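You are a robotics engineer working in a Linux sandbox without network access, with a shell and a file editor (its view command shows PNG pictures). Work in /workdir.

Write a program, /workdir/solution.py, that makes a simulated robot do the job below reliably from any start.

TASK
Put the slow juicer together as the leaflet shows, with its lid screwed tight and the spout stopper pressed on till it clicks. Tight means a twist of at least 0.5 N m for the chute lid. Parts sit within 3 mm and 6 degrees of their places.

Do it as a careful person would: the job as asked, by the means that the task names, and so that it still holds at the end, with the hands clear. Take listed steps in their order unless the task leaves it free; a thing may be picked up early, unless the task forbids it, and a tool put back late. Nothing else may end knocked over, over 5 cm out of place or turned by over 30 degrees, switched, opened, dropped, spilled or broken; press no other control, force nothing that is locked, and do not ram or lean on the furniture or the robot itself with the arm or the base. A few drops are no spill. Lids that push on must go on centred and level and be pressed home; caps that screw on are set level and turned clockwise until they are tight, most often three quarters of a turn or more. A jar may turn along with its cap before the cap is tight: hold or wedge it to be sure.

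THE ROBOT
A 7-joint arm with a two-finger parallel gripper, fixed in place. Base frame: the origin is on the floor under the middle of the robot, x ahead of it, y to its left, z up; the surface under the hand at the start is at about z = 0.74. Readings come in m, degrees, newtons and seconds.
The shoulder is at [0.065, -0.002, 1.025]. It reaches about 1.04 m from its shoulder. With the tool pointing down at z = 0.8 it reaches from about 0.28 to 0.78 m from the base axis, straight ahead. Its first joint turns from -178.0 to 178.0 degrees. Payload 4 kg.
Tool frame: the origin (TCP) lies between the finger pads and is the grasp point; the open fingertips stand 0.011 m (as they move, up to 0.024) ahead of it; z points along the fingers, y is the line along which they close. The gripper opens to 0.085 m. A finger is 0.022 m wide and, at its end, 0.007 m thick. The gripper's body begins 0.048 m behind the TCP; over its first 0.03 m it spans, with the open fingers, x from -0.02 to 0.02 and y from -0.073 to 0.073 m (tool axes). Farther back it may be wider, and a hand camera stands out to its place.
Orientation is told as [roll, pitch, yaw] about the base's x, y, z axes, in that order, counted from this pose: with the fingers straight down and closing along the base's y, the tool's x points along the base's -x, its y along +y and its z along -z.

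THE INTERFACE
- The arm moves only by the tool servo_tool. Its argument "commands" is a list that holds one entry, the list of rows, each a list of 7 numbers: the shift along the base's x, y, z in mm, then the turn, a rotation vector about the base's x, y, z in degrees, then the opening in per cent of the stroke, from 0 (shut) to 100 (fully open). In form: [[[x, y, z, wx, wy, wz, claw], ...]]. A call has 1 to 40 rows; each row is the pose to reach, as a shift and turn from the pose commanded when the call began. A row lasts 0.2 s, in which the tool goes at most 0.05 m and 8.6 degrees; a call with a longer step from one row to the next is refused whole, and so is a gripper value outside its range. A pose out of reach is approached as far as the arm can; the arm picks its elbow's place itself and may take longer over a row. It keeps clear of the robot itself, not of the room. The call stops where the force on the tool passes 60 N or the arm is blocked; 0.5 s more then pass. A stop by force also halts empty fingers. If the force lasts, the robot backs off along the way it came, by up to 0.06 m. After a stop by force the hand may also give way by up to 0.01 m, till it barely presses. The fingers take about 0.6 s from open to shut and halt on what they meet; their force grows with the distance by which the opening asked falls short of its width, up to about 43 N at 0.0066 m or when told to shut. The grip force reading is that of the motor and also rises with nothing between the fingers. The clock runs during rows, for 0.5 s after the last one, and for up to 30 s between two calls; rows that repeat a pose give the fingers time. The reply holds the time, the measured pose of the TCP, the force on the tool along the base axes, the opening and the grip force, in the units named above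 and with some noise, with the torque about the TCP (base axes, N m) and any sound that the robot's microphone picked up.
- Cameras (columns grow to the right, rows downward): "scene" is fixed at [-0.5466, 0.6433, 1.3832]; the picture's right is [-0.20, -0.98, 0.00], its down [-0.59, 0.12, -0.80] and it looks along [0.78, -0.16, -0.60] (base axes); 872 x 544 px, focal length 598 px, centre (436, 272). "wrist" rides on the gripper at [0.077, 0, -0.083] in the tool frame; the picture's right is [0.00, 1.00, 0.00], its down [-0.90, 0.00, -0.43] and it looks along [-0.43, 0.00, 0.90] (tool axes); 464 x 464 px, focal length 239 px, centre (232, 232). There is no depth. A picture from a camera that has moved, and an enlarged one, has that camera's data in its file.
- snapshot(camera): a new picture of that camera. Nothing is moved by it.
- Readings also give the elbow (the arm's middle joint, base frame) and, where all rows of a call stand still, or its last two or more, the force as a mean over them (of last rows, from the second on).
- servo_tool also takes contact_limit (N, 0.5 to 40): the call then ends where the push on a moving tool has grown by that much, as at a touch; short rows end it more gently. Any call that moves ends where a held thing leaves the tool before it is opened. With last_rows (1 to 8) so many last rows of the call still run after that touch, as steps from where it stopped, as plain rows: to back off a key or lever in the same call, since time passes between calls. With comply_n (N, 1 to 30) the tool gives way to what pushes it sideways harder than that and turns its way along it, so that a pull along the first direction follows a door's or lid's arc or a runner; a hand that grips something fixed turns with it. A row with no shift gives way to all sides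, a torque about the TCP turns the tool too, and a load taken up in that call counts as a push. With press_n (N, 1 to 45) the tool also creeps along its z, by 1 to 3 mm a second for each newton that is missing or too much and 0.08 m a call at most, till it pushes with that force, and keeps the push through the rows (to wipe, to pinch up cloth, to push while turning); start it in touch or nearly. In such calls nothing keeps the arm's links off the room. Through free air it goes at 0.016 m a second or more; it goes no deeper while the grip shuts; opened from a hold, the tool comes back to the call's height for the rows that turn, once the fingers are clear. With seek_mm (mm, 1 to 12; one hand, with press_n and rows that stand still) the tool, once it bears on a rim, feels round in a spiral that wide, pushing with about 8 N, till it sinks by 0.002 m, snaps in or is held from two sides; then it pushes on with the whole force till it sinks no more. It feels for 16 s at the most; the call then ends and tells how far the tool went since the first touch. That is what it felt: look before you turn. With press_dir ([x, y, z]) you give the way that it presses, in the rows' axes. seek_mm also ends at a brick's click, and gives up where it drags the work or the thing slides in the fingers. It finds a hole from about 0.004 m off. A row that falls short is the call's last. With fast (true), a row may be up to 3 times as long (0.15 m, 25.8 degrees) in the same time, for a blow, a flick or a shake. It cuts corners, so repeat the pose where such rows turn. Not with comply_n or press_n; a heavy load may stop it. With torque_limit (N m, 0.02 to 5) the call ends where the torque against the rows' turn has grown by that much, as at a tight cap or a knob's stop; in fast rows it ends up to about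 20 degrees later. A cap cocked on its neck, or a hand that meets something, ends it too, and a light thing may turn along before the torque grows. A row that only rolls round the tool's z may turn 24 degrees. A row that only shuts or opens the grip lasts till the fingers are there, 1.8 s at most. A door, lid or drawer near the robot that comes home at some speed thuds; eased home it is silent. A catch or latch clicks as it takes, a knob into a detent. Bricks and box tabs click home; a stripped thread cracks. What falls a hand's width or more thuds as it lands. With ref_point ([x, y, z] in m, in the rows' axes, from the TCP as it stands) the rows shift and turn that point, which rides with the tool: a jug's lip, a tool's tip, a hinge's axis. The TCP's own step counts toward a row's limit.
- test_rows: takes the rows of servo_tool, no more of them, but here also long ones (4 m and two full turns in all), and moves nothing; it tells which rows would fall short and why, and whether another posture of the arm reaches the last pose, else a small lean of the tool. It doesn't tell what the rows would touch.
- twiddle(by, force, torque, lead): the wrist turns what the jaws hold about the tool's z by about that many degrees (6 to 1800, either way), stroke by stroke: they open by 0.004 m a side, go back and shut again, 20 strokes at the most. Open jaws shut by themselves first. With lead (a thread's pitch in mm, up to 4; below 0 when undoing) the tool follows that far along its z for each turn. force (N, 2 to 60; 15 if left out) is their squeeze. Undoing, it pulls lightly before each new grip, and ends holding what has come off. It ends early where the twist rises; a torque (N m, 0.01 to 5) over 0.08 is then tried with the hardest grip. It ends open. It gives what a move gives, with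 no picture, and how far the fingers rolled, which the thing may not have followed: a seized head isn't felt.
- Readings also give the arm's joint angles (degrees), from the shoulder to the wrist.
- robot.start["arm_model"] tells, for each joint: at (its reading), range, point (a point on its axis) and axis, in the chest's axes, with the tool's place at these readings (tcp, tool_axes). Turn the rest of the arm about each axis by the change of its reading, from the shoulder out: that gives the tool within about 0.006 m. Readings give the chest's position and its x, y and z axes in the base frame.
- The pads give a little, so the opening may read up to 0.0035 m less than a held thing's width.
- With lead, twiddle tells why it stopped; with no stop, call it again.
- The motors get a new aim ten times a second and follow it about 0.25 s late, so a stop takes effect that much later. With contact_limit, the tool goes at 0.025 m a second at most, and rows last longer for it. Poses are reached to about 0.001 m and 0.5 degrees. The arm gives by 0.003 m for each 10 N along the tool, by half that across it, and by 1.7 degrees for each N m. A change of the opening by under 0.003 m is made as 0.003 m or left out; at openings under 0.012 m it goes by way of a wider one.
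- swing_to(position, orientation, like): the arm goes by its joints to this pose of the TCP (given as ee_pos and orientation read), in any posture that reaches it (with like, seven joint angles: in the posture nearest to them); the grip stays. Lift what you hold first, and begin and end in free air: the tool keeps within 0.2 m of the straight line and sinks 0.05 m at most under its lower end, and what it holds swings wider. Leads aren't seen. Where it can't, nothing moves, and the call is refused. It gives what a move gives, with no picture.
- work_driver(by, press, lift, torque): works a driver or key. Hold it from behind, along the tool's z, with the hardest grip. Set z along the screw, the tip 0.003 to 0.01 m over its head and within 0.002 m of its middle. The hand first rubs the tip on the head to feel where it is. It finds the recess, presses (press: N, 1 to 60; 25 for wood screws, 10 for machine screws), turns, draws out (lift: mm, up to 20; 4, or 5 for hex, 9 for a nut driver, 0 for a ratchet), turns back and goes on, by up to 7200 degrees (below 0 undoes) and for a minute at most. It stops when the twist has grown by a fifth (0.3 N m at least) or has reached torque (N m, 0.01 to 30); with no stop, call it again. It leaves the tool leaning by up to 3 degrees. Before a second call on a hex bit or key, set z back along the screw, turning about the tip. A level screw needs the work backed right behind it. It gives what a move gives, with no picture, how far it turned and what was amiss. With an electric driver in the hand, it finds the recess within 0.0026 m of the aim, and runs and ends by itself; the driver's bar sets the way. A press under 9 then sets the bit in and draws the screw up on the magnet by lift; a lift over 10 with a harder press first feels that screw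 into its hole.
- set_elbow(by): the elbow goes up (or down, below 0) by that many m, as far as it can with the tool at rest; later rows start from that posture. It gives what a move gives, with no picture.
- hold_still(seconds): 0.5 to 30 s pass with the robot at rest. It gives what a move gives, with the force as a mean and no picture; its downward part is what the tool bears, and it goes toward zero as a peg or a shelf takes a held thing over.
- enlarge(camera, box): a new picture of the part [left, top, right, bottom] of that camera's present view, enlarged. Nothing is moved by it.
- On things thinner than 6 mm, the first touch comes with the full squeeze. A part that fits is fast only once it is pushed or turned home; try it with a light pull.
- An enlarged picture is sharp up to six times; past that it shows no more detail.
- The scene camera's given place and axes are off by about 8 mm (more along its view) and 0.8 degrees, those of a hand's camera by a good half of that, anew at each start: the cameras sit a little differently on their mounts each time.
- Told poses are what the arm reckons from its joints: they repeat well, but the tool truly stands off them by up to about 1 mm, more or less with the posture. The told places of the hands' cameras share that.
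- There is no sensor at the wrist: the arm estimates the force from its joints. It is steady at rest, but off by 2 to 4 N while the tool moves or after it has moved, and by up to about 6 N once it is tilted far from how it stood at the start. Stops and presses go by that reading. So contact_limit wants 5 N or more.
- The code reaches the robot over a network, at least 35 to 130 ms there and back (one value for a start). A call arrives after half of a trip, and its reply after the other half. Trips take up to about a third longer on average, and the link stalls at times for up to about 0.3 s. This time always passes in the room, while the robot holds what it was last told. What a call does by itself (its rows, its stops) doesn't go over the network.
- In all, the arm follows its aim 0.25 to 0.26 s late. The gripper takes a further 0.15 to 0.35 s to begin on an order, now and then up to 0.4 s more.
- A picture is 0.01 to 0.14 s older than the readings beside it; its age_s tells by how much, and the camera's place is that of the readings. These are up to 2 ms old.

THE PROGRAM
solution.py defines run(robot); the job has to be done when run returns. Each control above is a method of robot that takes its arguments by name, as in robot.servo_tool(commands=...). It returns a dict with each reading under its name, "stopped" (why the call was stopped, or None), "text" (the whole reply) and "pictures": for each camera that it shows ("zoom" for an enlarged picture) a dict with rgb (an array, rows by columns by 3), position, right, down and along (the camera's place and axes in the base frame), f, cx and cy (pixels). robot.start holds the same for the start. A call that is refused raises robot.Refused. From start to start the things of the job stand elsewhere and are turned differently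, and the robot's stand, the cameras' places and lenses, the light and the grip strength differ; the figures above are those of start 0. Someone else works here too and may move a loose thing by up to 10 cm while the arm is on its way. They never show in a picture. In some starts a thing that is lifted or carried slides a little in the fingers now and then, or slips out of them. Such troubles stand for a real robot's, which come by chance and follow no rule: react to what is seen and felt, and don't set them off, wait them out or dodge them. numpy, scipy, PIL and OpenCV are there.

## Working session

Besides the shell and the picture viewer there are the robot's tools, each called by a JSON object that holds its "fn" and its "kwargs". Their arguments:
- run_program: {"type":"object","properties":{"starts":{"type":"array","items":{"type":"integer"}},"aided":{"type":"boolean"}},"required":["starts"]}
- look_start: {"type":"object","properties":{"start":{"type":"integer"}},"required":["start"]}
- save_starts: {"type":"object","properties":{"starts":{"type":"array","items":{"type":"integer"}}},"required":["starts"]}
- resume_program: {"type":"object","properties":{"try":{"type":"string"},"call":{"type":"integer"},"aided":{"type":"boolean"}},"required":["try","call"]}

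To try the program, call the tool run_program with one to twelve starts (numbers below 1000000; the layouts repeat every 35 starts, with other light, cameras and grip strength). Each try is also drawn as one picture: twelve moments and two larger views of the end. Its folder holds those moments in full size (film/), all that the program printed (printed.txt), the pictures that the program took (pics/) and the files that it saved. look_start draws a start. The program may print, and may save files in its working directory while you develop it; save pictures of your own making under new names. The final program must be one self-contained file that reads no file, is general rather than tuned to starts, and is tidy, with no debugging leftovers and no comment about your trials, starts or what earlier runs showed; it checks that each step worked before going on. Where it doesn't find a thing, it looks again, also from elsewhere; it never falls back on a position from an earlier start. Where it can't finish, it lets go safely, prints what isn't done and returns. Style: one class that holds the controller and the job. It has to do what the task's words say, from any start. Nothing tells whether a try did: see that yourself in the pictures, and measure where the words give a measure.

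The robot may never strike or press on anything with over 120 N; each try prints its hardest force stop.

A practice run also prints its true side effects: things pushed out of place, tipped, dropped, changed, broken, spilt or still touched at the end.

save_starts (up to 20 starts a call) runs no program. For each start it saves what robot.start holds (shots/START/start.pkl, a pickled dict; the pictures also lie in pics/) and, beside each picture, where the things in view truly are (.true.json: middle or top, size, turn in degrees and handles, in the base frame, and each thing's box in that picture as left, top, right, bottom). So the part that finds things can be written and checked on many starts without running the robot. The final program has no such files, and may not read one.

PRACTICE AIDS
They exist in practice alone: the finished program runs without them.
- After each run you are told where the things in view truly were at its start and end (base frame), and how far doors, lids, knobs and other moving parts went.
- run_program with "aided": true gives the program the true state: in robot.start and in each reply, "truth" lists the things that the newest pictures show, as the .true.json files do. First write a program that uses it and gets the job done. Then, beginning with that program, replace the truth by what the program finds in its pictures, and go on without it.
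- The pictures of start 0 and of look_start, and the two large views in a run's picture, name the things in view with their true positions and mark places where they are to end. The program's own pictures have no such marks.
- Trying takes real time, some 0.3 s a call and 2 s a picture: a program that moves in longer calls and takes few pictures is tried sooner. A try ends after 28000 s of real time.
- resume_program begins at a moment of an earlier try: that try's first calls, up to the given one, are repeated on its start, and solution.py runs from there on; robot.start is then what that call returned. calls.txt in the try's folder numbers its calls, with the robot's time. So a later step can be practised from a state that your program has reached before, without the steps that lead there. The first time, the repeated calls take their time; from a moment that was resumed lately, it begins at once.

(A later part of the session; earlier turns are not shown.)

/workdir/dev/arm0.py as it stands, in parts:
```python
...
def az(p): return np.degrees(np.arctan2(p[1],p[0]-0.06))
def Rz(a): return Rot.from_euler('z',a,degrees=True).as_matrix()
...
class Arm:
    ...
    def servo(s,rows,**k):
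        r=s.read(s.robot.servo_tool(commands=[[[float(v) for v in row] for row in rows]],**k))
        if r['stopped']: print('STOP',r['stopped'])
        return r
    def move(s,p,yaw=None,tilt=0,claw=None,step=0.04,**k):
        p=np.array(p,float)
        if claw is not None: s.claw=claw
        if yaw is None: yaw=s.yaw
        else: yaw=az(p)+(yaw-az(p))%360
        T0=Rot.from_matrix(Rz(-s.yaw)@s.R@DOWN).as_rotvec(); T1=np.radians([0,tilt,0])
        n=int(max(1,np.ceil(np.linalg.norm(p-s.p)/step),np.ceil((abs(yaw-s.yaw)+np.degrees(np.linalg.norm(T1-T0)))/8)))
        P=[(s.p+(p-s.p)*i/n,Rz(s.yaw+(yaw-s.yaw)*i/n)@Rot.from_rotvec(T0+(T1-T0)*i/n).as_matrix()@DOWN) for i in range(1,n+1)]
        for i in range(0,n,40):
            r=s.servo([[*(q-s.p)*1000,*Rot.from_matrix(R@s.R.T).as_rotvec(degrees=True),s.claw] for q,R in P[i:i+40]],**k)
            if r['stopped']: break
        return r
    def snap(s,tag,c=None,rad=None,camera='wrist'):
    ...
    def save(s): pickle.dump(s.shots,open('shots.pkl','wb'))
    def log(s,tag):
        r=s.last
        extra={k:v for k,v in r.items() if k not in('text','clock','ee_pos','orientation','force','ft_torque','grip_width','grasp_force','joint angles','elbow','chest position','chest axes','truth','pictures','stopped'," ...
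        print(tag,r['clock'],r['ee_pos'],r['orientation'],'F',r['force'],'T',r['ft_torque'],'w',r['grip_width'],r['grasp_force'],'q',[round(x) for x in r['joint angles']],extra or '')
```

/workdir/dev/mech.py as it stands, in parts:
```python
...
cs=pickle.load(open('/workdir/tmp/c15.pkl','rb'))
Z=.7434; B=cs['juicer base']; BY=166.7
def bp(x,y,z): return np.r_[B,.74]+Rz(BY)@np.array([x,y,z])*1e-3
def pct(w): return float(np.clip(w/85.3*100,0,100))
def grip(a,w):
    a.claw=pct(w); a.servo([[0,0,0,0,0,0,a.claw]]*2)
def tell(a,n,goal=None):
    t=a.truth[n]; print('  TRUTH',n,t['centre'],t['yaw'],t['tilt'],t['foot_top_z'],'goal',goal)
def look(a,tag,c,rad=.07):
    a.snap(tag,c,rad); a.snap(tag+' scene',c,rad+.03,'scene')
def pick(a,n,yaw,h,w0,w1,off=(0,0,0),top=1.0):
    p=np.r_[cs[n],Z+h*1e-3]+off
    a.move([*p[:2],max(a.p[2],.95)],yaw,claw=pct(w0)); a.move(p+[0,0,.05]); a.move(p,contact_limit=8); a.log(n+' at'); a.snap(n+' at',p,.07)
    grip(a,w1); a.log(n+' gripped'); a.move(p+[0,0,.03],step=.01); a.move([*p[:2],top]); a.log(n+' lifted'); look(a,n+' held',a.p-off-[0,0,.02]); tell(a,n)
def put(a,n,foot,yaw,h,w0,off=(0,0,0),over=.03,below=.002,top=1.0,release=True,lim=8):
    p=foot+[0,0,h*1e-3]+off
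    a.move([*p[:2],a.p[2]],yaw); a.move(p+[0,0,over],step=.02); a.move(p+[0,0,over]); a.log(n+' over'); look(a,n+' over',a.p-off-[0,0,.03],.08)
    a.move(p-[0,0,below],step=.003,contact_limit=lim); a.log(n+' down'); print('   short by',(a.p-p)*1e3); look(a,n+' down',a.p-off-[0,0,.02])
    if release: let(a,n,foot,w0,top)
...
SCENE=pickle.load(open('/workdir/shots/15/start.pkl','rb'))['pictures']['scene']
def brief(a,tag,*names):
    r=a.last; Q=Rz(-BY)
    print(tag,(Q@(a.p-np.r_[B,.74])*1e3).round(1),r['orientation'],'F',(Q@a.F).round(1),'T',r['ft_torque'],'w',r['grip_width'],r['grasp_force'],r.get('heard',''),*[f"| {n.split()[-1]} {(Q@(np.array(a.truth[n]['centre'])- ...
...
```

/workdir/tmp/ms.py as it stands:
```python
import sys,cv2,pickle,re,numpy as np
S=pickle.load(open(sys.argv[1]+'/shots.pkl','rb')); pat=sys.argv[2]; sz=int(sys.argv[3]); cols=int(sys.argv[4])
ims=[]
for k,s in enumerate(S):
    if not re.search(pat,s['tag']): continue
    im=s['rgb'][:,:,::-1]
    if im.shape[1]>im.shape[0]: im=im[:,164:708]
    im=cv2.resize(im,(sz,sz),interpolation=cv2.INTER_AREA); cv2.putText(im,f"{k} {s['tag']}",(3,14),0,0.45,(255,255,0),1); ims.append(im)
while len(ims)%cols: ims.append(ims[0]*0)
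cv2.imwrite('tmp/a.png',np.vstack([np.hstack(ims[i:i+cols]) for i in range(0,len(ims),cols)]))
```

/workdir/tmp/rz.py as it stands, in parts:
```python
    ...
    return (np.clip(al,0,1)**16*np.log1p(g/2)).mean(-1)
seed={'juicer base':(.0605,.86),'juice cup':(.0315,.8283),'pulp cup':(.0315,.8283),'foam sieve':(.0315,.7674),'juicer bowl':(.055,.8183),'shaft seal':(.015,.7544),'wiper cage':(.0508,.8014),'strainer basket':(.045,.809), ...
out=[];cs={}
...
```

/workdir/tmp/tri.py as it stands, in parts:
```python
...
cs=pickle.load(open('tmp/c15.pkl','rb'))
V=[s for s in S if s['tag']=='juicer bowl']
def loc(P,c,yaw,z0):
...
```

```bash
cd /workdir; head -30 runs/011_start15/printed.txt | cut -c1-330
```

```text
s [  0.1  -0.2 255.4] [0.0, 0.2, -65.5] F [-1.8 -0.7 -0.7] T [-0.19, 0.62, -0.16] w 0.0472 36.3  | lid [ -0.   0. 225.] y70.0 t0 | bowl [ -1.  -7. 153.] y166.0 t0 | base [ 0. -2. 77.] y167.0 t0
t0 [ -0.2  -0.6 254.9] [0.1, 0.2, -79.3] F [ 4.  -0.7 10.4] T [-0.04, 0.21, 0.13] w 0.0472 36.8  | lid [ -0.  -1. 224.] y56.0 t0 | bowl [ -2.  -7. 153.] y166.0 t0 | base [ 0. -2. 77.] y167.0 t0
clock: 277.2
ee_pos: [0.446, 0.0326, 0.9949]
orientation: [0.1, 0.2, -79.3]
force: [-3.7, 1.6, 10.4]
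ft_torque: [-0.04, 0.21, 0.13]
grip_width: 0.0472
grasp_force: 36.8
joint angles: [-38.7, 24.6, -60.9, 99.0, 22.6, 69.8, 72.8]
elbow: [0.1878, -0.113, 1.4099]
joints allow a turn about the tool's z of: [270.0, -150.0]
chest position: [-0.0001, 0.0001, 1.0247]
chest axes: [[1.0, 0.0, 0.0002], [0.0, 1.0, 0.0], [-0.0002, 0.0, 1.0]]
t1 [ -0.3  -0.6 254.2] [0.1, 0.2, -93.4] F [ 2.7 -1.1  4.5] T [-0.05, 0.23, -0.01] w 0.0472 36.6  | lid [ -0.  -1. 224.] y42.0 t0 | bowl [ -2.  -7. 153.] y166.0 t0 | base [ 0. -2. 77.] y167.0 t0
t2 [ -0.3  -0.6 253.7] [0.1, 0.2, -107.1] F [ 1.9 -0.4  6.6] T [-0.17, 0.33, 0.08] w 0.0472 37.1  | lid [ -0.  -1. 223.] y28.0 t0 | bowl [ -2.  -7. 153.] y166.0 t0 | base [ 0. -2. 77.] y167.0 t0
t3 [  0.1  -0.6 253.5] [0.1, 0.2, -121.1] F [ 2.7 -1.4  5.6] T [-0.18, 0.05, 0.06] w 0.0472 37.0  | lid [ -0.  -1. 223.] y14.0 t0 | bowl [ -2.  -7. 153.] y166.0 t0 | base [ 0. -2. 77.] y167.0 t0
t4 [  0.1  -0.7 253.1] [0.1, 0.2, -135.1] F [ 1.4 -1.8  5.1] T [-0.28, 0.29, 0.11] w 0.0472 37.0  | lid [ -0.  -1. 222.] y0.0 t0 | bowl [ -2.  -7. 153.] y166.0 t0 | base [ 0. -2. 77.] y167.0 t0
t5 [  0.1  -0.6 252.6] [0.1, 0.2, -149.2] F [ 2.6 -1.   7. ] T [-0.13, 0.24, 0.21] w 0.0472 37.0  | lid [ -0.  -1. 222.] y-14.0 t0 | bowl [ -2.  -7. 153.] y166.0 t0 | base [ 0. -2. 77.] y167.0 t0
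t6 [  0.1  -0.7 252.1] [0.1, 0.2, -163.3] F [ 3.9 -1.8  6.6] T [-0.27, -0.14, 0.33] w 0.0472 36.7  | lid [ -0.  -1. 222.] y-28.0 t0 | bowl [ -2.  -7. 153.] y166.0 t0 | base [ 0. -2. 77.] y167.0 t0
t7 [ -0.   -0.6 251.5] [0.1, 0.2, -177.3] F [ 1.7 -0.4  4.9] T [0.08, 0.24, 0.19] w 0.0472 37.3  | lid [ -0.  -1. 221.] y-42.0 t0 | bowl [ -2.  -7. 153.] y166.0 t0 | base [ 0. -2. 77.] y167.0 t0
t8 [  0.   -0.7 251. ] [0.1, 0.2, 169.2] F [ 1.5 -0.2  7.7] T [0.1, 0.33, 0.47] w 0.0472 36.6  | lid [ -0.  -1. 221.] y-56.0 t0 | bowl [ -2.  -7. 153.] y166.0 t0 | base [ 0. -2. 77.] y167.0 t0
t9 [  0.8  -0.8 250.6] [0.1, 0.2, 155.8] F [ 3.2 -0.6  5.8] T [-0.35, 0.17, 0.69] w 0.0476 36.8  | lid [  1.  -1. 220.] y-68.0 t0 | bowl [ -1.  -7. 153.] y165.0 t0 | base [ 0. -2. 77.] y167.0 t0
t10 [ -0.4   0.  250.3] [-0.1, 0.1, 141.9] F [1.7 1.2 5. ] T [-0.33, 0.06, 0.74] w 0.048 36.9  | lid [  1.  -1. 220.] y-76.0 t0 | bowl [ -1.  -7. 153.] y165.0 t0 | base [ 0. -2. 77.] y167.0 t0
t11 [ -0.1   0.4 249.4] [-0.2, 0.5, 128.3] F [-0.   1.4  4.8] T [-0.12, 0.36, 0.68] w 0.0476 36.6  | lid [  1.  -1. 220.] y-76.0 t0 | bowl [ -1.  -7. 153.] y165.0 t0 | base [ 0. -2. 77.] y167.0 t0
t12 [ -0.5   1.3 248.7] [-0.1, 0.5, 113.7] F [0.2 1.4 2.7] T [-0.3, 0.58, 0.45] w 0.0476 36.7  | lid [  1.  -1. 220.] y-76.0 t0 | bowl [ -1.  -7. 153.] y165.0 t0 | base [ 0. -2. 77.] y167.0 t0
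t13 [  0.    0.9 247.4] [-0.1, 0.2, 99.1] F [3.6 4.4 7.3] T [-0.05, 0.2, 0.29] w 0.0476 36.6  | lid [  1.  -1. 220.] y-76.0 t0 | bowl [ -1.  -7. 153.] y165.0 t0 | base [ 0. -2. 77.] y167.0 t0
t14 [  0.8   0.3 246.9] [0.0, 0.0, 85.7] F [3.7 2.2 4.7] T [0.08, 0.18, 0.46] w 0.048 36.9  | lid [  1.  -1. 220.] y-76.0 t0 | bowl [ -1.  -7. 153.] y165.0 t0 | base [ 0. -2. 77.] y167.0 t0
t15 [  0.9  -0.2 245.9] [0.1, 0.1, 72.3] F [ 5.  -0.7  5.4] T [-0.33, -0.1, 0.79] w 0.0476 36.6  | lid [  1.  -1. 220.] y-76.0 t0 | bowl [ -1.  -7. 153.] y165.0 t0 | base [ 0. -2. 77.] y167.0 t0
t16 [  1.   -0.7 245.2] [0.1, 0.2, 57.9] F [4.2 0.3 5.7] T [-0.04, 0.09, 0.77] w 0.0476 36.7  | lid [  1.  -1. 220.] y-76.0 t0 | bowl [ -1.  -7. 153.] y165.0 t0 | base [ 0. -2. 77.] y167.0 t0
```

```bash
cd /workdir; python tmp/ms.py runs/004_start15 'lid|hopper|pusher' 464 3
```

```text
(no output)
```

View /workdir/tmp/a.png

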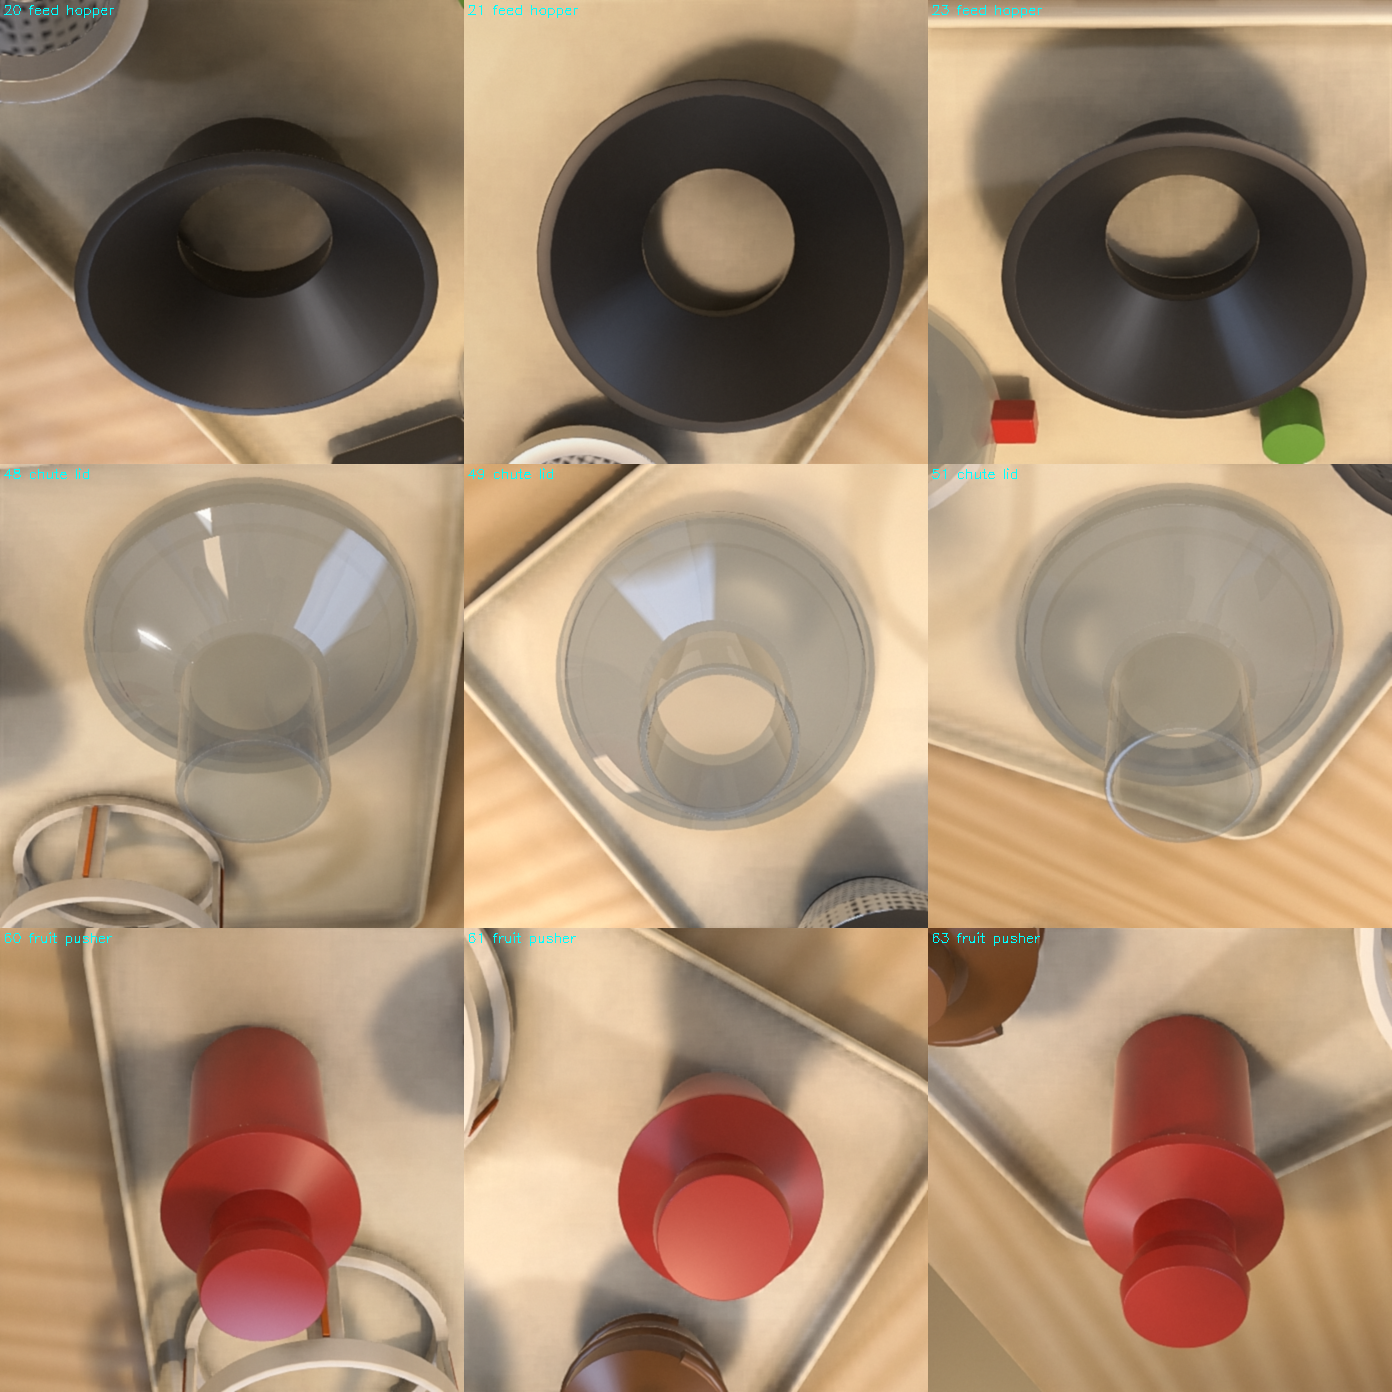

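```bash
cd /workdir; sed -i 's/T1=np.radians(\[0,tilt,0\])/T1=np.radians([0,tilt,0] if np.isscalar(tilt) else tilt)/' dev/arm0.py
cat > solution.py <<'E'
import sys; sys.path.insert(0,'/workdir/dev')
from mech import *
def run(robot):
    a=Arm(robot); a.scene=SCENE; a.claw=0
    try:
        N=['chute lid','juicer bowl','juicer base']
        a.snap('s',bp(0,0,150),.15,'scene')
        brief(a,'s',*N)
        r=a.servo([[0,0,0,0,0,-5*i,0] for i in range(1,37)],press_n=8,torque_limit=.62); brief(a,'turn',*N); print(r['text'].split('chest axes')[1])
        a.servo([[0]*7]*3); brief(a,'still',*N)
        for i in range(6):
            a.servo([[0,0,0,0,0,-2,0]]); brief(a,'t',*N)
        grip(a,60); brief(a,'open',*N)
        grip(a,50); a.move(a.p-[0,0,.03],contact_limit=8); brief(a,'touch',*N)
        grip(a,0); brief(a,'grip',*N)
        a.servo([[0]*7]*5,press_n=25); brief(a,'press',*N)
        for i in range(8):
            a.servo([[0,0,0,0,0,-3,0]]); brief(a,'t',*N)
        look(a,'e',bp(0,0,190),.08)
        grip(a,70); brief(a,'open',*N); a.move(a.p+[0,0,.12])
        n='feed hopper'; y=az(cs[n])+180
        # lean about the tool's x
        u=Rz(y)@[0,1,0]; L=44; w=u*np.sin(np.radians(L))+[0,0,np.cos(np.radians(L))]
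        off=u*.0448+[0,0,.039]+w*.006
        p=np.r_[cs[n],Z]+off
        a.move([*p[:2],a.p[2]],y,claw=pct(30)); a.move(p+w*.06,y,[-L,0,0]); a.move(p,y,[-L,0,0],contact_limit=8); a.log('at'); look(a,'hop at',np.r_[cs[n],Z+.03]); tell(a,n)
        grip(a,0); a.log('grip'); tell(a,n); a.move(a.p+[0,0,.05],y,[-L,0,0]); look(a,'hop held',a.p-off+[0,0,.03]); tell(a,n)
        a.move([*a.p[:2],1.1],y,[-L,0,0]); 
        p=bp(0.5,-.7,260)+off
        a.move(p+[0,0,.03],y,[-L,0,0]); a.move(p+[0,0,.01],y,[-L,0,0]); look(a,'hop over',a.p-off+[0,0,.0]); tell(a,n)
        a.move(p-[0,0,.02],y,[-L,0,0],contact_limit=6,step=.003); a.log('down'); print((a.p-p)*1e3); look(a,'hop down',a.p-off+[0,0,.0]); tell(a,n)
        grip(a,25); a.move(a.p+w*.05,y,[-L,0,0]); a.move(a.p+[0,0,.05],y); look(a,'hop done',bp(0,0,260)); tell(a,n)
        pick(a,'fruit pusher',-81-135,96+24-17,50,0,top=1.18); put(a,'fruit pusher',bp(0,0,200),az(B)+180,103,50,over=.1,top=1.2)
    finally: a.save()
E
```

```text
(no output)
```

{"fn": "resume_program", "kwargs": {"try": "010_start15", "call": 227, "aided": true}}

```text
start 15: the program ran to its end; ended at 360 s after 70 calls; force stops 0; side effects: none; picture: runs/012_start15/film.png
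truly, at the start (base frame, m): juicer base middle [0.446, 0.034, 0.817], turned 167.0 degrees; juice cup middle [0.436, 0.434, 0.786], turned -84.0 degrees; pulp cup middle [0.34, 0.425, 0.786], turned -84.0 degrees; foam sieve middle [0.351, 0.262, 0.756], turned -84.0 degrees; juicer bowl middle [0.547, 0.367, 0.781], turned -84.0 degrees; shaft seal middle [0.342, 0.343, 0.75], turned -84.0 degrees; wiper cage middle [0.477, -0.373, 0.773], turned -81.0 degrees; strainer basket middle [0.395, -0.245, 0.777], turned -81.0 degrees; pressing auger middle [0.335, -0.33, 0.774], turned -81.0 degrees; feed hopper middle [0.446, 0.279, 0.764], turned -84.0 degrees; fruit pusher middle [0.367, -0.412, 0.792], turned -81.0 degrees; spout stopper middle [0.399, 0.357, 0.753], turned -84.0 degrees; chute lid middle [0.531, -0.235, 0.784], turned -81.0 degrees; juicer leaflet middle [0.839, -0.003, 0.873], turned -97.0 degrees
truly, at the end (base frame, m): juicer base middle [0.446, 0.034, 0.817], turned 167.0 degrees; juice cup middle [0.55, 0.007, 0.792], turned -103.0 degrees; pulp cup middle [0.341, 0.056, 0.792], turned 62.0 degrees; foam sieve middle [0.55, 0.007, 0.831], turned -103.0 degrees; juicer bowl middle [0.448, 0.039, 0.893], turned 165.0 degrees; wiper cage middle [0.447, 0.033, 0.889], turned -50.0 degrees; strainer basket middle [0.446, 0.033, 0.893], turned -59.0 degrees; pressing auger middle [0.446, 0.031, 0.902], turned -58.0 degrees; feed hopper middle [0.445, 0.032, 1.006], turned -85.0 degrees; fruit pusher middle [0.445, 0.032, 0.994], turned -40.0 degrees; spout stopper middle [0.53, 0.01, 0.898], turned -105.0 degrees; chute lid middle [0.445, 0.033, 0.96], turned -76.0 degrees
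.4] T [-0.35, 0.24, 0.29] w 0.0056 34.1 q [-18, 67, -46, 84, 2, 58, 22] {'mean force': [1.79, 0.72, 1.45]}
  TRUTH feed hopper [0.447, 0.278, 0.766] -84.0 4 [0.741, 0.79] goal None
  TRUTH feed hopper [0.447, 0.277, 0.816] -84.0 4 [0.792, 0.84] goal None
  TRUTH feed hopper [0.446, 0.03, 1.033] -84.0 3 [1.009, 1.057] goal None
STOP stopped in row 11: the force on the tool changed by as much as was asked; the commanded pose now lies on the row's line, as far along as the tool got
down 326.2 [0.4739, -0.0068, 1.0278] [-44.2, -0.2, -144.2] F [1.6, 1.4, 2.5] T [-0.2, 0.25, 0.42] w 0.0056 34.7 q [-42, 50, -54, 67, 1, 103, 28] {'stopped in row 11': "the force on the tool changed by as much as was asked; the commanded pose now lies on the row's line, as far along as the tool got"}
[ -0.1201  -0.0196 -15.516 ]
  TRUTH feed hopper [0.446, 0.032, 1.007] -84.0 4 [0.983, 1.031] goal None
  TRUTH feed hopper [0.445, 0.032, 1.006] -84.0 0 [0.986, 1.026] goal None
fruit pusher at 337.4 [0.3662, -0.4116, 0.8465] [0.2, 0.2, 144.0] F [-0.2, 0.6, 2.1] T [-0.14, 0.13, 0.0] w 0.05 0.1 q [-69, 42, -26, 89, 22, 54, 0] 
fruit pusher gripped 339.3 [0.3662, -0.412, 0.8463] [-0.1, -0.1, 144.0] F [1.0, 0.6, 1.5] T [-0.37, 0.3, -0.04] w 0.0316 36.8 q [-69, 43, -26, 88, 22, 54, 0] {'mean force': [0.76, 0.65, 1.36]}
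fruit pusher lifted 343.0 [0.3661, -0.4105, 1.1801] [0.2, 0.1, 144.0] F [-0.8, 0.9, 0.6] T [0.04, 0.17, -0.11] w 0.0316 37.0 q [-64, 33, -28, 40, 16, 110, 9] 
  TRUTH fruit pusher [0.366, -0.411, 1.126] -81.0 0 [1.078, 1.174] goal None
fruit pusher over 347.9 [0.4464, 0.0322, 1.1432] [-0.2, 0.0, -175.4] F [-1.0, 0.3, 0.3] T [-0.09, -0.11, 0.0] w 0.0316 37.1 q [-32, 15, -50, 76, 12, 94, -12] 
STOP stopped in row 35: the force on the tool changed by as much as was asked; the commanded pose now lies on the row's line, as far along as the tool got
fruit pusher down 355.8 [0.4452, 0.0324, 1.0478] [-0.2, 0.0, -175.4] F [-0.5, 1.0, 2.5] T [-0.14, -0.01, -0.03] w 0.0316 36.4 q [-33, 17, -49, 92, 13, 77, -14] {'stopped in row 35': "the force on the tool changed by as much as was asked; the commanded pose now lies on the row's line, as far along as the tool got"}
   short by [-0.4502  0.2975  4.8   ]
fruit pusher open 357.3 [0.4452, 0.0325, 1.0479] [0.3, 0.0, -175.4] F [-0.2, -0.8, 1.3] T [0.13, -0.03, -0.06] w 0.0504 0.1 q [-32, 17, -49, 92, 14, 77, -14] {'mean force': [-0.25, -0.44, 1.56]}
  TRUTH fruit pusher [0.445, 0.032, 0.994] -40.0 0 [0.946, 1.042] goal [0.4457 0.0321 0.94  ]
```

```bash
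cd /workdir; head -30 runs/012_start15/printed.txt | sed 's/| bowl.*//' | cut -c1-230;  python tmp/ms.py runs/012_start15 'hop|push' 330 6
```

```text
s [  0.1  -0.2 255.4] [0.0, 0.2, -65.5] F [-1.8 -0.7 -0.7] T [-0.19, 0.62, -0.16] w 0.0472 36.3  | lid [ -0.   0. 225.] y70.0 t0 
STOP stopped in row 26: the torque grew by the amount asked; the commanded pose is now the measured one
turn [  0.2  -0.7 251.1] [0.1, 0.2, 169.4] F [-0.1 -0.6  1.2] T [-0.19, 0.17, 0.14] w 0.0472 36.5  | lid [ -0.   0. 221.] y-56.0 t0 
: [[1.0, 0.0, 0.0], [0.0, 1.0, 0.0], [0.0, 0.0, 1.0]]
stopped in row 26: the torque grew by the amount asked; the commanded pose is now the measured one
still [  0.2  -0.7 251.1] [0.1, 0.2, 169.4] F [-0.2 -0.4  1.2] T [-0.17, 0.15, 0.1] w 0.0472 36.6  | lid [ -0.   0. 221.] y-56.0 t0 
t [  0.9  -1.  251. ] [0.1, 0.2, 167.6] F [ 1.7 -1.2  1.1] T [-0.16, 0.16, 0.25] w 0.0472 37.1  | lid [  1.  -1. 221.] y-57.0 t0 
t [  0.7  -1.1 251.1] [0.1, 0.0, 166.2] F [ 3.3 -2.2  1.5] T [-0.3, 0.21, 0.45] w 0.0472 36.7  | lid [  1.  -1. 221.] y-59.0 t0 
t [  0.5  -1.1 251.1] [0.1, 0.0, 164.0] F [3.7 1.1 1.1] T [-0.12, 0.17, 0.56] w 0.0472 36.7  | lid [  1.  -1. 221.] y-61.0 t0 
t [  0.6  -1.1 251. ] [0.1, 0.0, 162.4] F [2.1 1.4 1.4] T [0.06, 0.43, 0.58] w 0.0472 36.6  | lid [  1.  -1. 221.] y-63.0 t0 
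t [  0.6  -1.2 251. ] [0.2, 0.0, 160.5] F [2.7 1.1 1.8] T [-0.08, 0.31, 0.56] w 0.0472 37.2  | lid [  1.  -1. 221.] y-64.0 t0 
t [  0.6  -1.1 250.9] [0.2, 0.0, 158.6] F [ 4.1 -1.4  2.2] T [-0.28, 0.22, 0.53] w 0.0472 36.9  | lid [  1.  -1. 221.] y-66.0 t0 
open [  0.2  -1.2 251.2] [0.1, 0.0, 157.3] F [-0.3 -1.8  0.3] T [-0.29, 0.24, 0.03] w 0.0596 0.1  | lid [  1.  -1. 220.] y-66.0 t0 
STOP stopped in row 1: the force on the tool changed by as much as was asked; the commanded pose now lies on the row's line, as far along as the tool got
touch [ -0.1  -0.8 229.7] [0.1, 0.0, 157.3] F [ 1.  -0.7  3.9] T [-0.09, 0.07, -0.02] w 0.05 0.0  | lid [  1.  -1. 220.] y-66.0 t0 
grip [ -0.1  -1.1 231.1] [0.0, 0.1, 157.4] F [0.5 0.3 4.6] T [-0.07, 0.32, -0.09] w 0.0476 36.2  | lid [  1.  -1. 220.] y-66.0 t0 
press [ -0.1  -1.1 231.1] [0.0, 0.3, 157.5] F [ 5.   2.1 25.3] T [-0.04, 0.54, -0.11] w 0.0476 36.3  | lid [  1.  -1. 220.] y-66.0 t0 
t [  0.   -1.1 231. ] [0.1, 0.7, 155.6] F [ 5.7  3.9 25.3] T [0.02, 0.42, 0.53] w 0.0476 36.1  | lid [  1.  -1. 220.] y-68.0 t0 
t [ -0.2  -1.1 230.9] [0.1, 0.4, 152.8] F [ 4.7  2.7 23.9] T [-0.43, 0.44, 0.65] w 0.0476 36.5  | lid [  1.  -1. 220.] y-70.0 t0 
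t [ -0.4  -0.9 230.7] [0.1, 0.4, 149.6] F [ 4.   2.2 22. ] T [-0.51, 0.19, 0.73] w 0.0476 36.5  | lid [  1.  -1. 220.] y-73.0 t0 
t [ -0.4  -0.9 230.7] [0.1, 0.7, 146.6] F [ 1.8  0.7 22.4] T [-0.51, 0.45, 0.86] w 0.0476 37.2  | lid [  1.  -1. 220.] y-76.0 t0 
t [ -1.2  -0.3 230.9] [-0.1, 0.8, 143.7] F [ 2.2  3.5 22.6] T [-0.15, 0.28, 0.73] w 0.048 37.2  | lid [  1.  -1. 220.] y-76.0 t0 
t [ -2.3   0.4 230.7] [-0.1, 0.6, 140.3] F [ 3.5  3.5 21.8] T [-0.46, 0.14, 0.38] w 0.048 36.2  | lid [  1.  -1. 220.] y-76.0 t0 
t [ -2.1   0.5 230.7] [-0.1, 0.7, 137.2] F [ 2.   2.3 22.2] T [-0.55, 0.41, 0.34] w 0.048 36.7  | lid [  1.  -1. 220.] y-76.0 t0 
t [ -2.1   0.7 230.7] [-0.2, 0.5, 133.9] F [ 1.6  1.6 21.6] T [-0.63, 0.46, 0.28] w 0.0476 36.3  | lid [  1.  -1. 220.] y-76.0 t0 
open [ -1.7   0.9 230.9] [-0.1, 0.5, 133.9] F [ 1.8 -2.5  0.4] T [-0.54, 0.15, -0.1] w 0.07 0.1  | lid [  1.  -1. 220.] y-76.0 t0 
at 314.0 [0.475, 0.2387, 0.7861] [-43.7, 0.0, -144.1] F [1.5, 1.3, 1.7] T [-0.44, 0.04, 0.41] w 0.03 0.1 q [-17, 67, -46, 84, 2, 58, 22] 
  TRUTH feed hopper [0.446, 0.279, 0.764] -84.0 0 [0.744, 0.784] goal None
grip 315.7 [0.475, 0.2387, 0.7862] [-44.1, 0.2, -144.1] F [2.2, 0.8, 1.4] T [-0.35, 0.24, 0.29] w 0.0056 34.1 q [-18, 67, -46, 84, 2, 58, 22] {'mean force': [1.79, 0.72, 1.45]}
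  TRUTH feed hopper [0.447, 0.278, 0.766] -84.0 4 [0.741, 0.79] goal None
```

View /workdir/tmp/a.png

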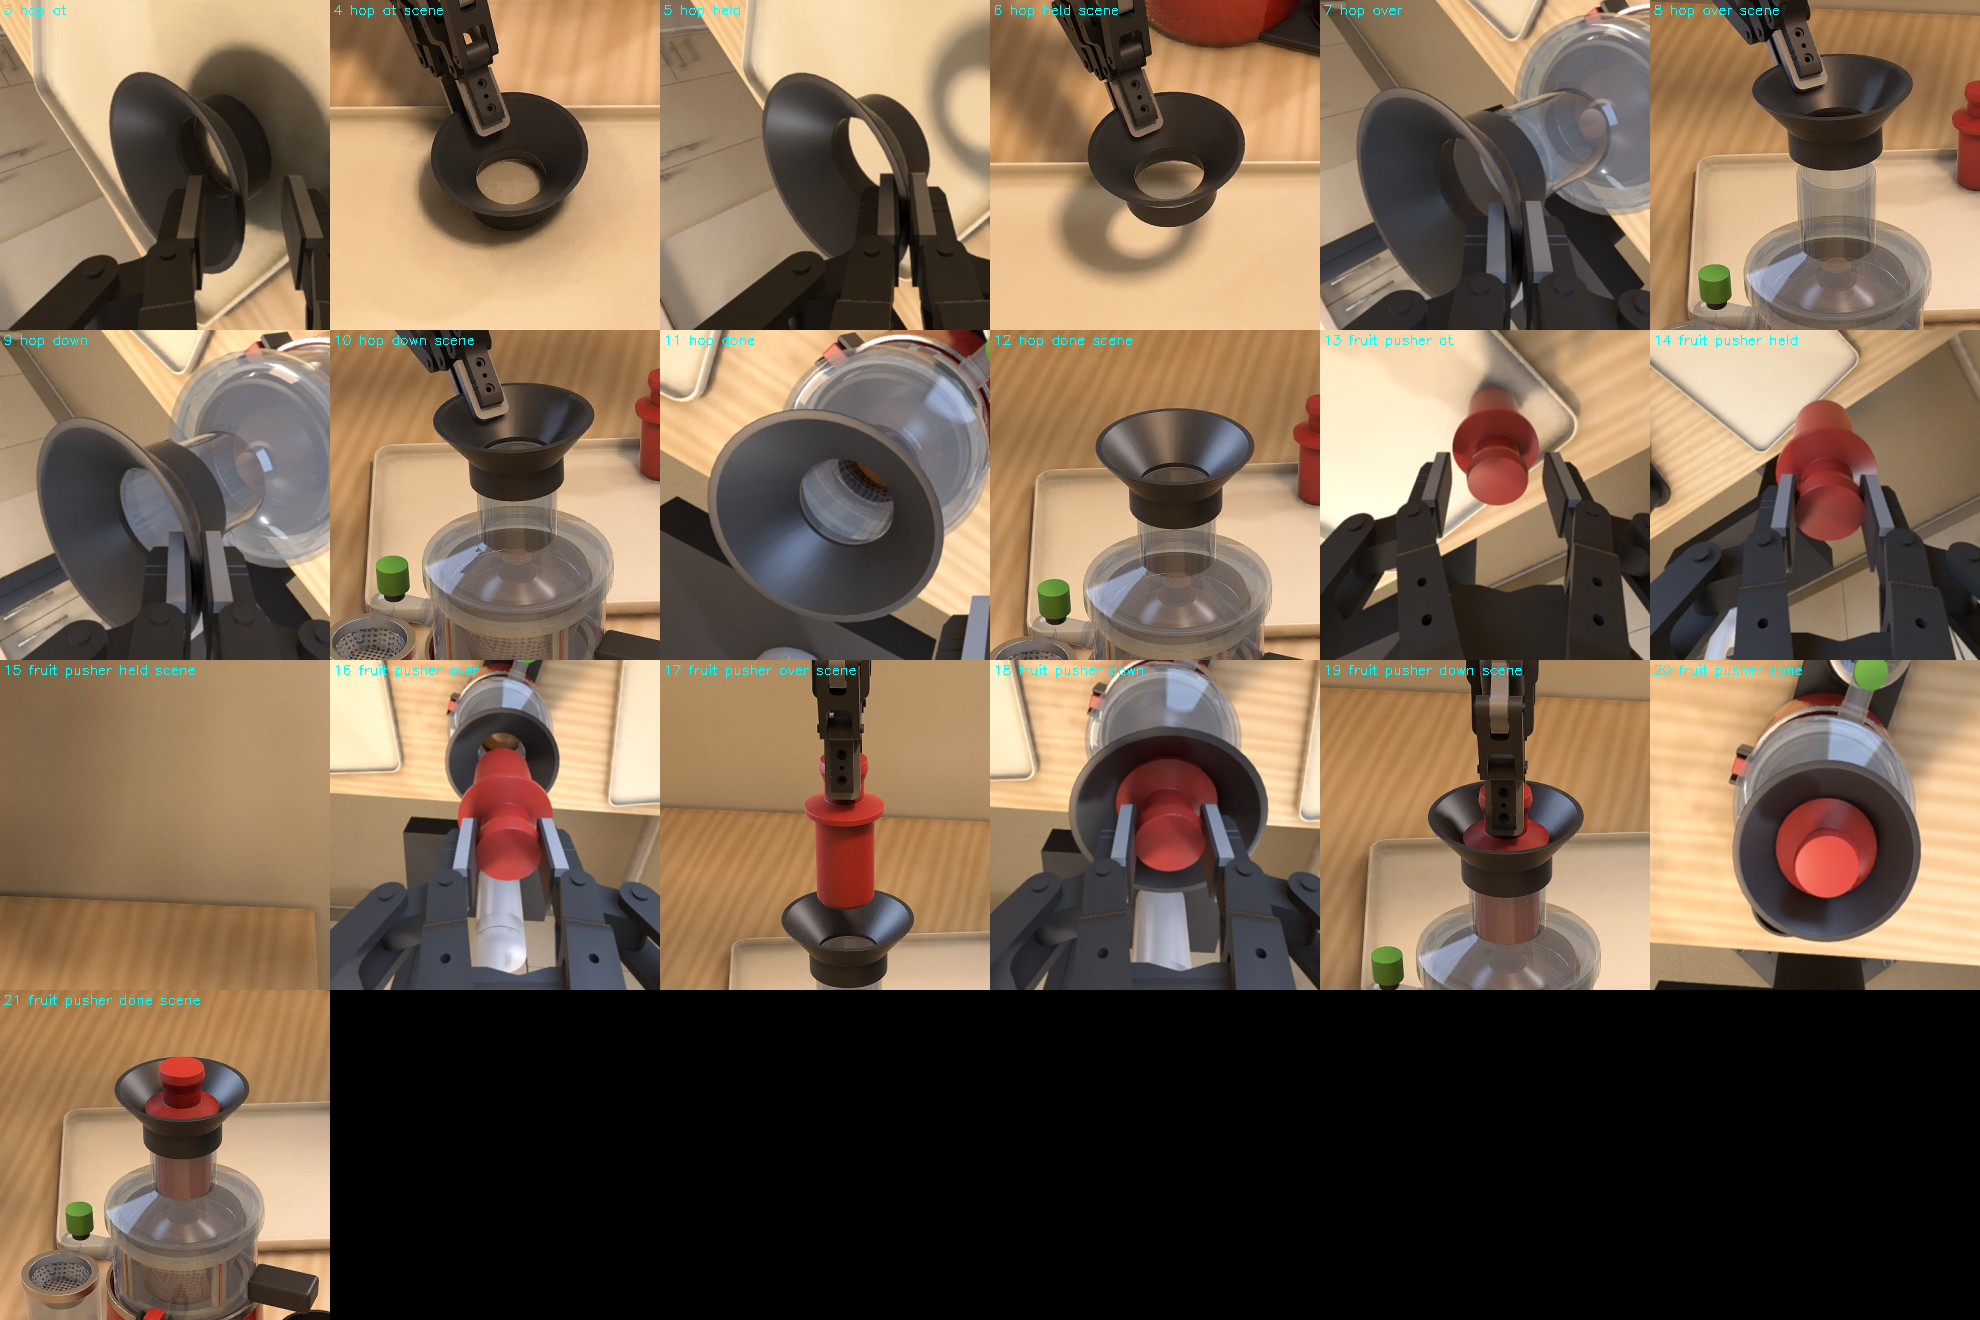

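```bash
cd /workdir; cat > tmp/reach.py <<'E'
import pickle,json,glob,numpy as np
s=pickle.load(open('shots/3/start.pkl','rb')); print(s.keys()); 
m=s['arm_model']
print(m if not isinstance(m,dict) else '\n'.join(f'{k}: {v}' for k,v in m.items()))
N=['juicer base','juice cup','pulp cup','foam sieve','juicer bowl','spout stopper','shaft seal','wiper cage','strainer basket','pressing auger','chute lid','feed hopper','fruit pusher']
print('   ',' '.join(f'{n.split()[-1][:7]:>8}' for n in N))
for k in range(20):
    T={}
    for f in glob.glob(f'shots/{k}/pics/*.true.json'):
        for t in json.load(open(f))['things']: T[t['name']]=t
    s=pickle.load(open(f'shots/{k}/start.pkl','rb'))
    print(f'{k:2}',' '.join((f"{np.hypot(T[n]['centre'][0]-.06,T[n]['centre'][1])*100:3.0f}/{np.degrees(np.arctan2(T[n]['centre'][1],T[n]['centre'][0]-.06)):<4.0f}" if n in T else '   -    ') for n in N), s['chest position'][2], s['ee_pos'])
E
python tmp/reach.py
```

```text
dict_keys(['stopped', 'text', 'clock', 'ee_pos', 'orientation', 'force', 'ft_torque', 'grip_width', 'grasp_force', 'joint angles', 'elbow', 'chest position', 'chest axes', 'pictures', 'arm_model'])
at: [-25.05, 15.46, -58.91, 91.13, 13.42, 80.85, 144.83]
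range: [[-175.0, 175.0], [-126.0, 126.0], [-175.0, 175.0], [2.0, 145.0], [-175.0, 175.0], [-117.0, 117.0], [-175.0, 175.0]]
point: [[0.06, 0.0, -0.1284], [0.0577, -0.0049, 0.0], [0.1058, -0.0344, 0.2028], [0.1533, -0.0529, 0.407], [0.3184, 0.0705, 0.3758], [0.404, 0.1307, 0.3592], [0.4043, 0.131, 0.1918]]
axis: [[0.0, 0.0, 1.0], [0.4234, 0.906, 0.0], [-0.2416, 0.1129, -0.9638], [-0.5291, 0.8173, 0.2283], [-0.8086, -0.5672, 0.1566], [-0.5744, 0.8186, -0.0008], [-0.0024, -0.0007, 1.0]]
slides: [False, False, False, False, False, False, False]
tcp: [0.4046, 0.1311, 0.0497]
tool_axes: [[-1.0, 0.002, -0.0024], [0.002, 1.0, 0.0007], [0.0024, 0.0007, -1.0]]
        base      cup      cup    sieve     bowl  stopper     seal     cage   basket    auger      lid   hopper   pusher
 0  54/71    74/99    69/105   55/97    75/89    66/98    62/102   52/26    47/43    38/35    60/39    62/91    40/22   1.0247 [0.1914, 0.4182, 1.0648]
 1  61/56    70/86    63/92    53/80    75/77    62/84    57/87    66/16    54/26    51/15    67/29    61/76    57/9    1.0248 [0.1409, 0.4376, 1.0623]
 2  60/55    72/92    64/97    54/85    76/82    64/89    59/91    61/17    49/27    47/14    62/31    63/81    54/8    1.0246 [0.1128, 0.3592, 1.1103]
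 3  59/62    75/93    70/100   56/92    76/83    67/93    63/97    59/23    51/36    44/27    65/35    63/86    48/17   1.0247 [0.4049, 0.1312, 1.0745]
 4  56/55    75/89    68/94    57/83    79/80    67/87    62/90    65/20    56/32    50/23    69/32    66/79    55/15   1.0247 [0.4362, 0.1451, 1.0241]
 5  51/53    69/87    62/93    51/82    72/77    61/85    56/88    61/15    52/27    47/17    66/27    59/76    51/8    1.0245 [0.4379, 0.1412, 1.1283]
 6  39/-2    58/47    54/56    39/46    59/35    50/47    46/52    54/-41   42/-29   39/-43   56/-26   46/37    45/-51  1.0248 [0.322, -0.2939, 1.0935]
 7  60/67    76/93    70/99    57/90    78/84    68/92    63/95    56/22    51/38    43/30    64/34    65/85    45/19   1.0247 [0.4084, 0.1972, 1.1135]
 8  51/65    76/99    70/105   57/96    78/90    68/98    63/101   53/20    42/33    39/19    56/36    65/90    45/11   1.0247 [0.3002, 0.3068, 1.0698]
 9  61/61    80/93    73/98    62/88    84/85    72/91    67/94    60/27    51/40    45/30    65/40    70/84    50/21   1.0249 [0.3611, 0.2839, 1.1066]
10  51/46    68/86    61/93    49/81    71/76    59/84    55/88    62/12    52/24    47/14    66/25    57/75    53/6    1.025 [0.4923, 0.1617, 1.0298]
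11  58/68    80/95    74/101   61/93    82/86    71/94    67/97    58/28    49/41    43/30    63/41    68/87    48/21   1.0246 [0.48, 0.2549, 1.0727]
12  60/61    78/91    73/97    59/88    80/81    70/90    66/93    61/23    52/36    47/25    66/36    67/82    52/17   1.0249 [0.3326, 0.28, 1.0616]
13  59/61    79/92    73/97    60/88    81/82    70/90    66/94    61/23    52/35    47/25    66/36    67/83    51/17   1.0249 [0.3289, 0.1828, 1.1323]
14  52/58    71/90    66/97    52/88    72/80    63/89    58/93    59/16    48/28    45/15    61/30    59/82    51/8    1.0247 [0.4611, 0.2881, 1.06]
15  39/5     57/49    51/57    39/42    61/37    49/46    44/51    56/-42   42/-36   43/-50   53/-27   48/36    51/-53  1.0247 [0.4585, 0.0353, 1.0639]
16  49/15    65/53    60/60    46/51    67/42    57/52    53/56    48/-36   37/-22   33/-38   50/-19   53/43    40/-47  1.0248 [0.4582, 0.0381, 1.102]
17  63/65    82/92    76/97    63/89    84/83    73/90    69/94    59/29    51/42    45/32    65/42    70/84    49/23   1.0248 [0.146, 0.4401, 1.0686]
18  58/66    78/96    72/102   59/93    80/87    70/95    65/98    54/26    46/41    39/30    59/40    67/88    44/20   1.0247 [0.2513, 0.3921, 1.0852]
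19  41/13    64/56    60/63    45/55    65/44    56/55    52/60    50/-31   38/-18   35/-34   52/-15   52/47    42/-42  1.0247 [0.4206, -0.1857, 1.1063]
```

```bash
cd /workdir; df -h . | tail -1; ls runs/012_start15/pics | head -6; cat runs/012_start15/pics/$(ls runs/012_start15/pics | grep json | sed -n 5p) | head -c 700; echo; python tmp/ms.py runs/004_start15 'base|bowl' 400 5
```

```text
/dev/vda        252G  1.9G   80G   3% /
267_zoom.json
267_zoom.png
290_zoom.json
290_zoom.png
291_zoom.json
291_zoom.png
{"position": [0.3444, 0.7982, 1.4354], "right": [-0.9962, -0.0869, 0.0], "down": [-0.0573, 0.6567, -0.752], "along": [0.0654, -0.7492, -0.6592], "f": 2263.6, "cx": 591.6, "cy": -137.1, "age_s": 0.07}
```

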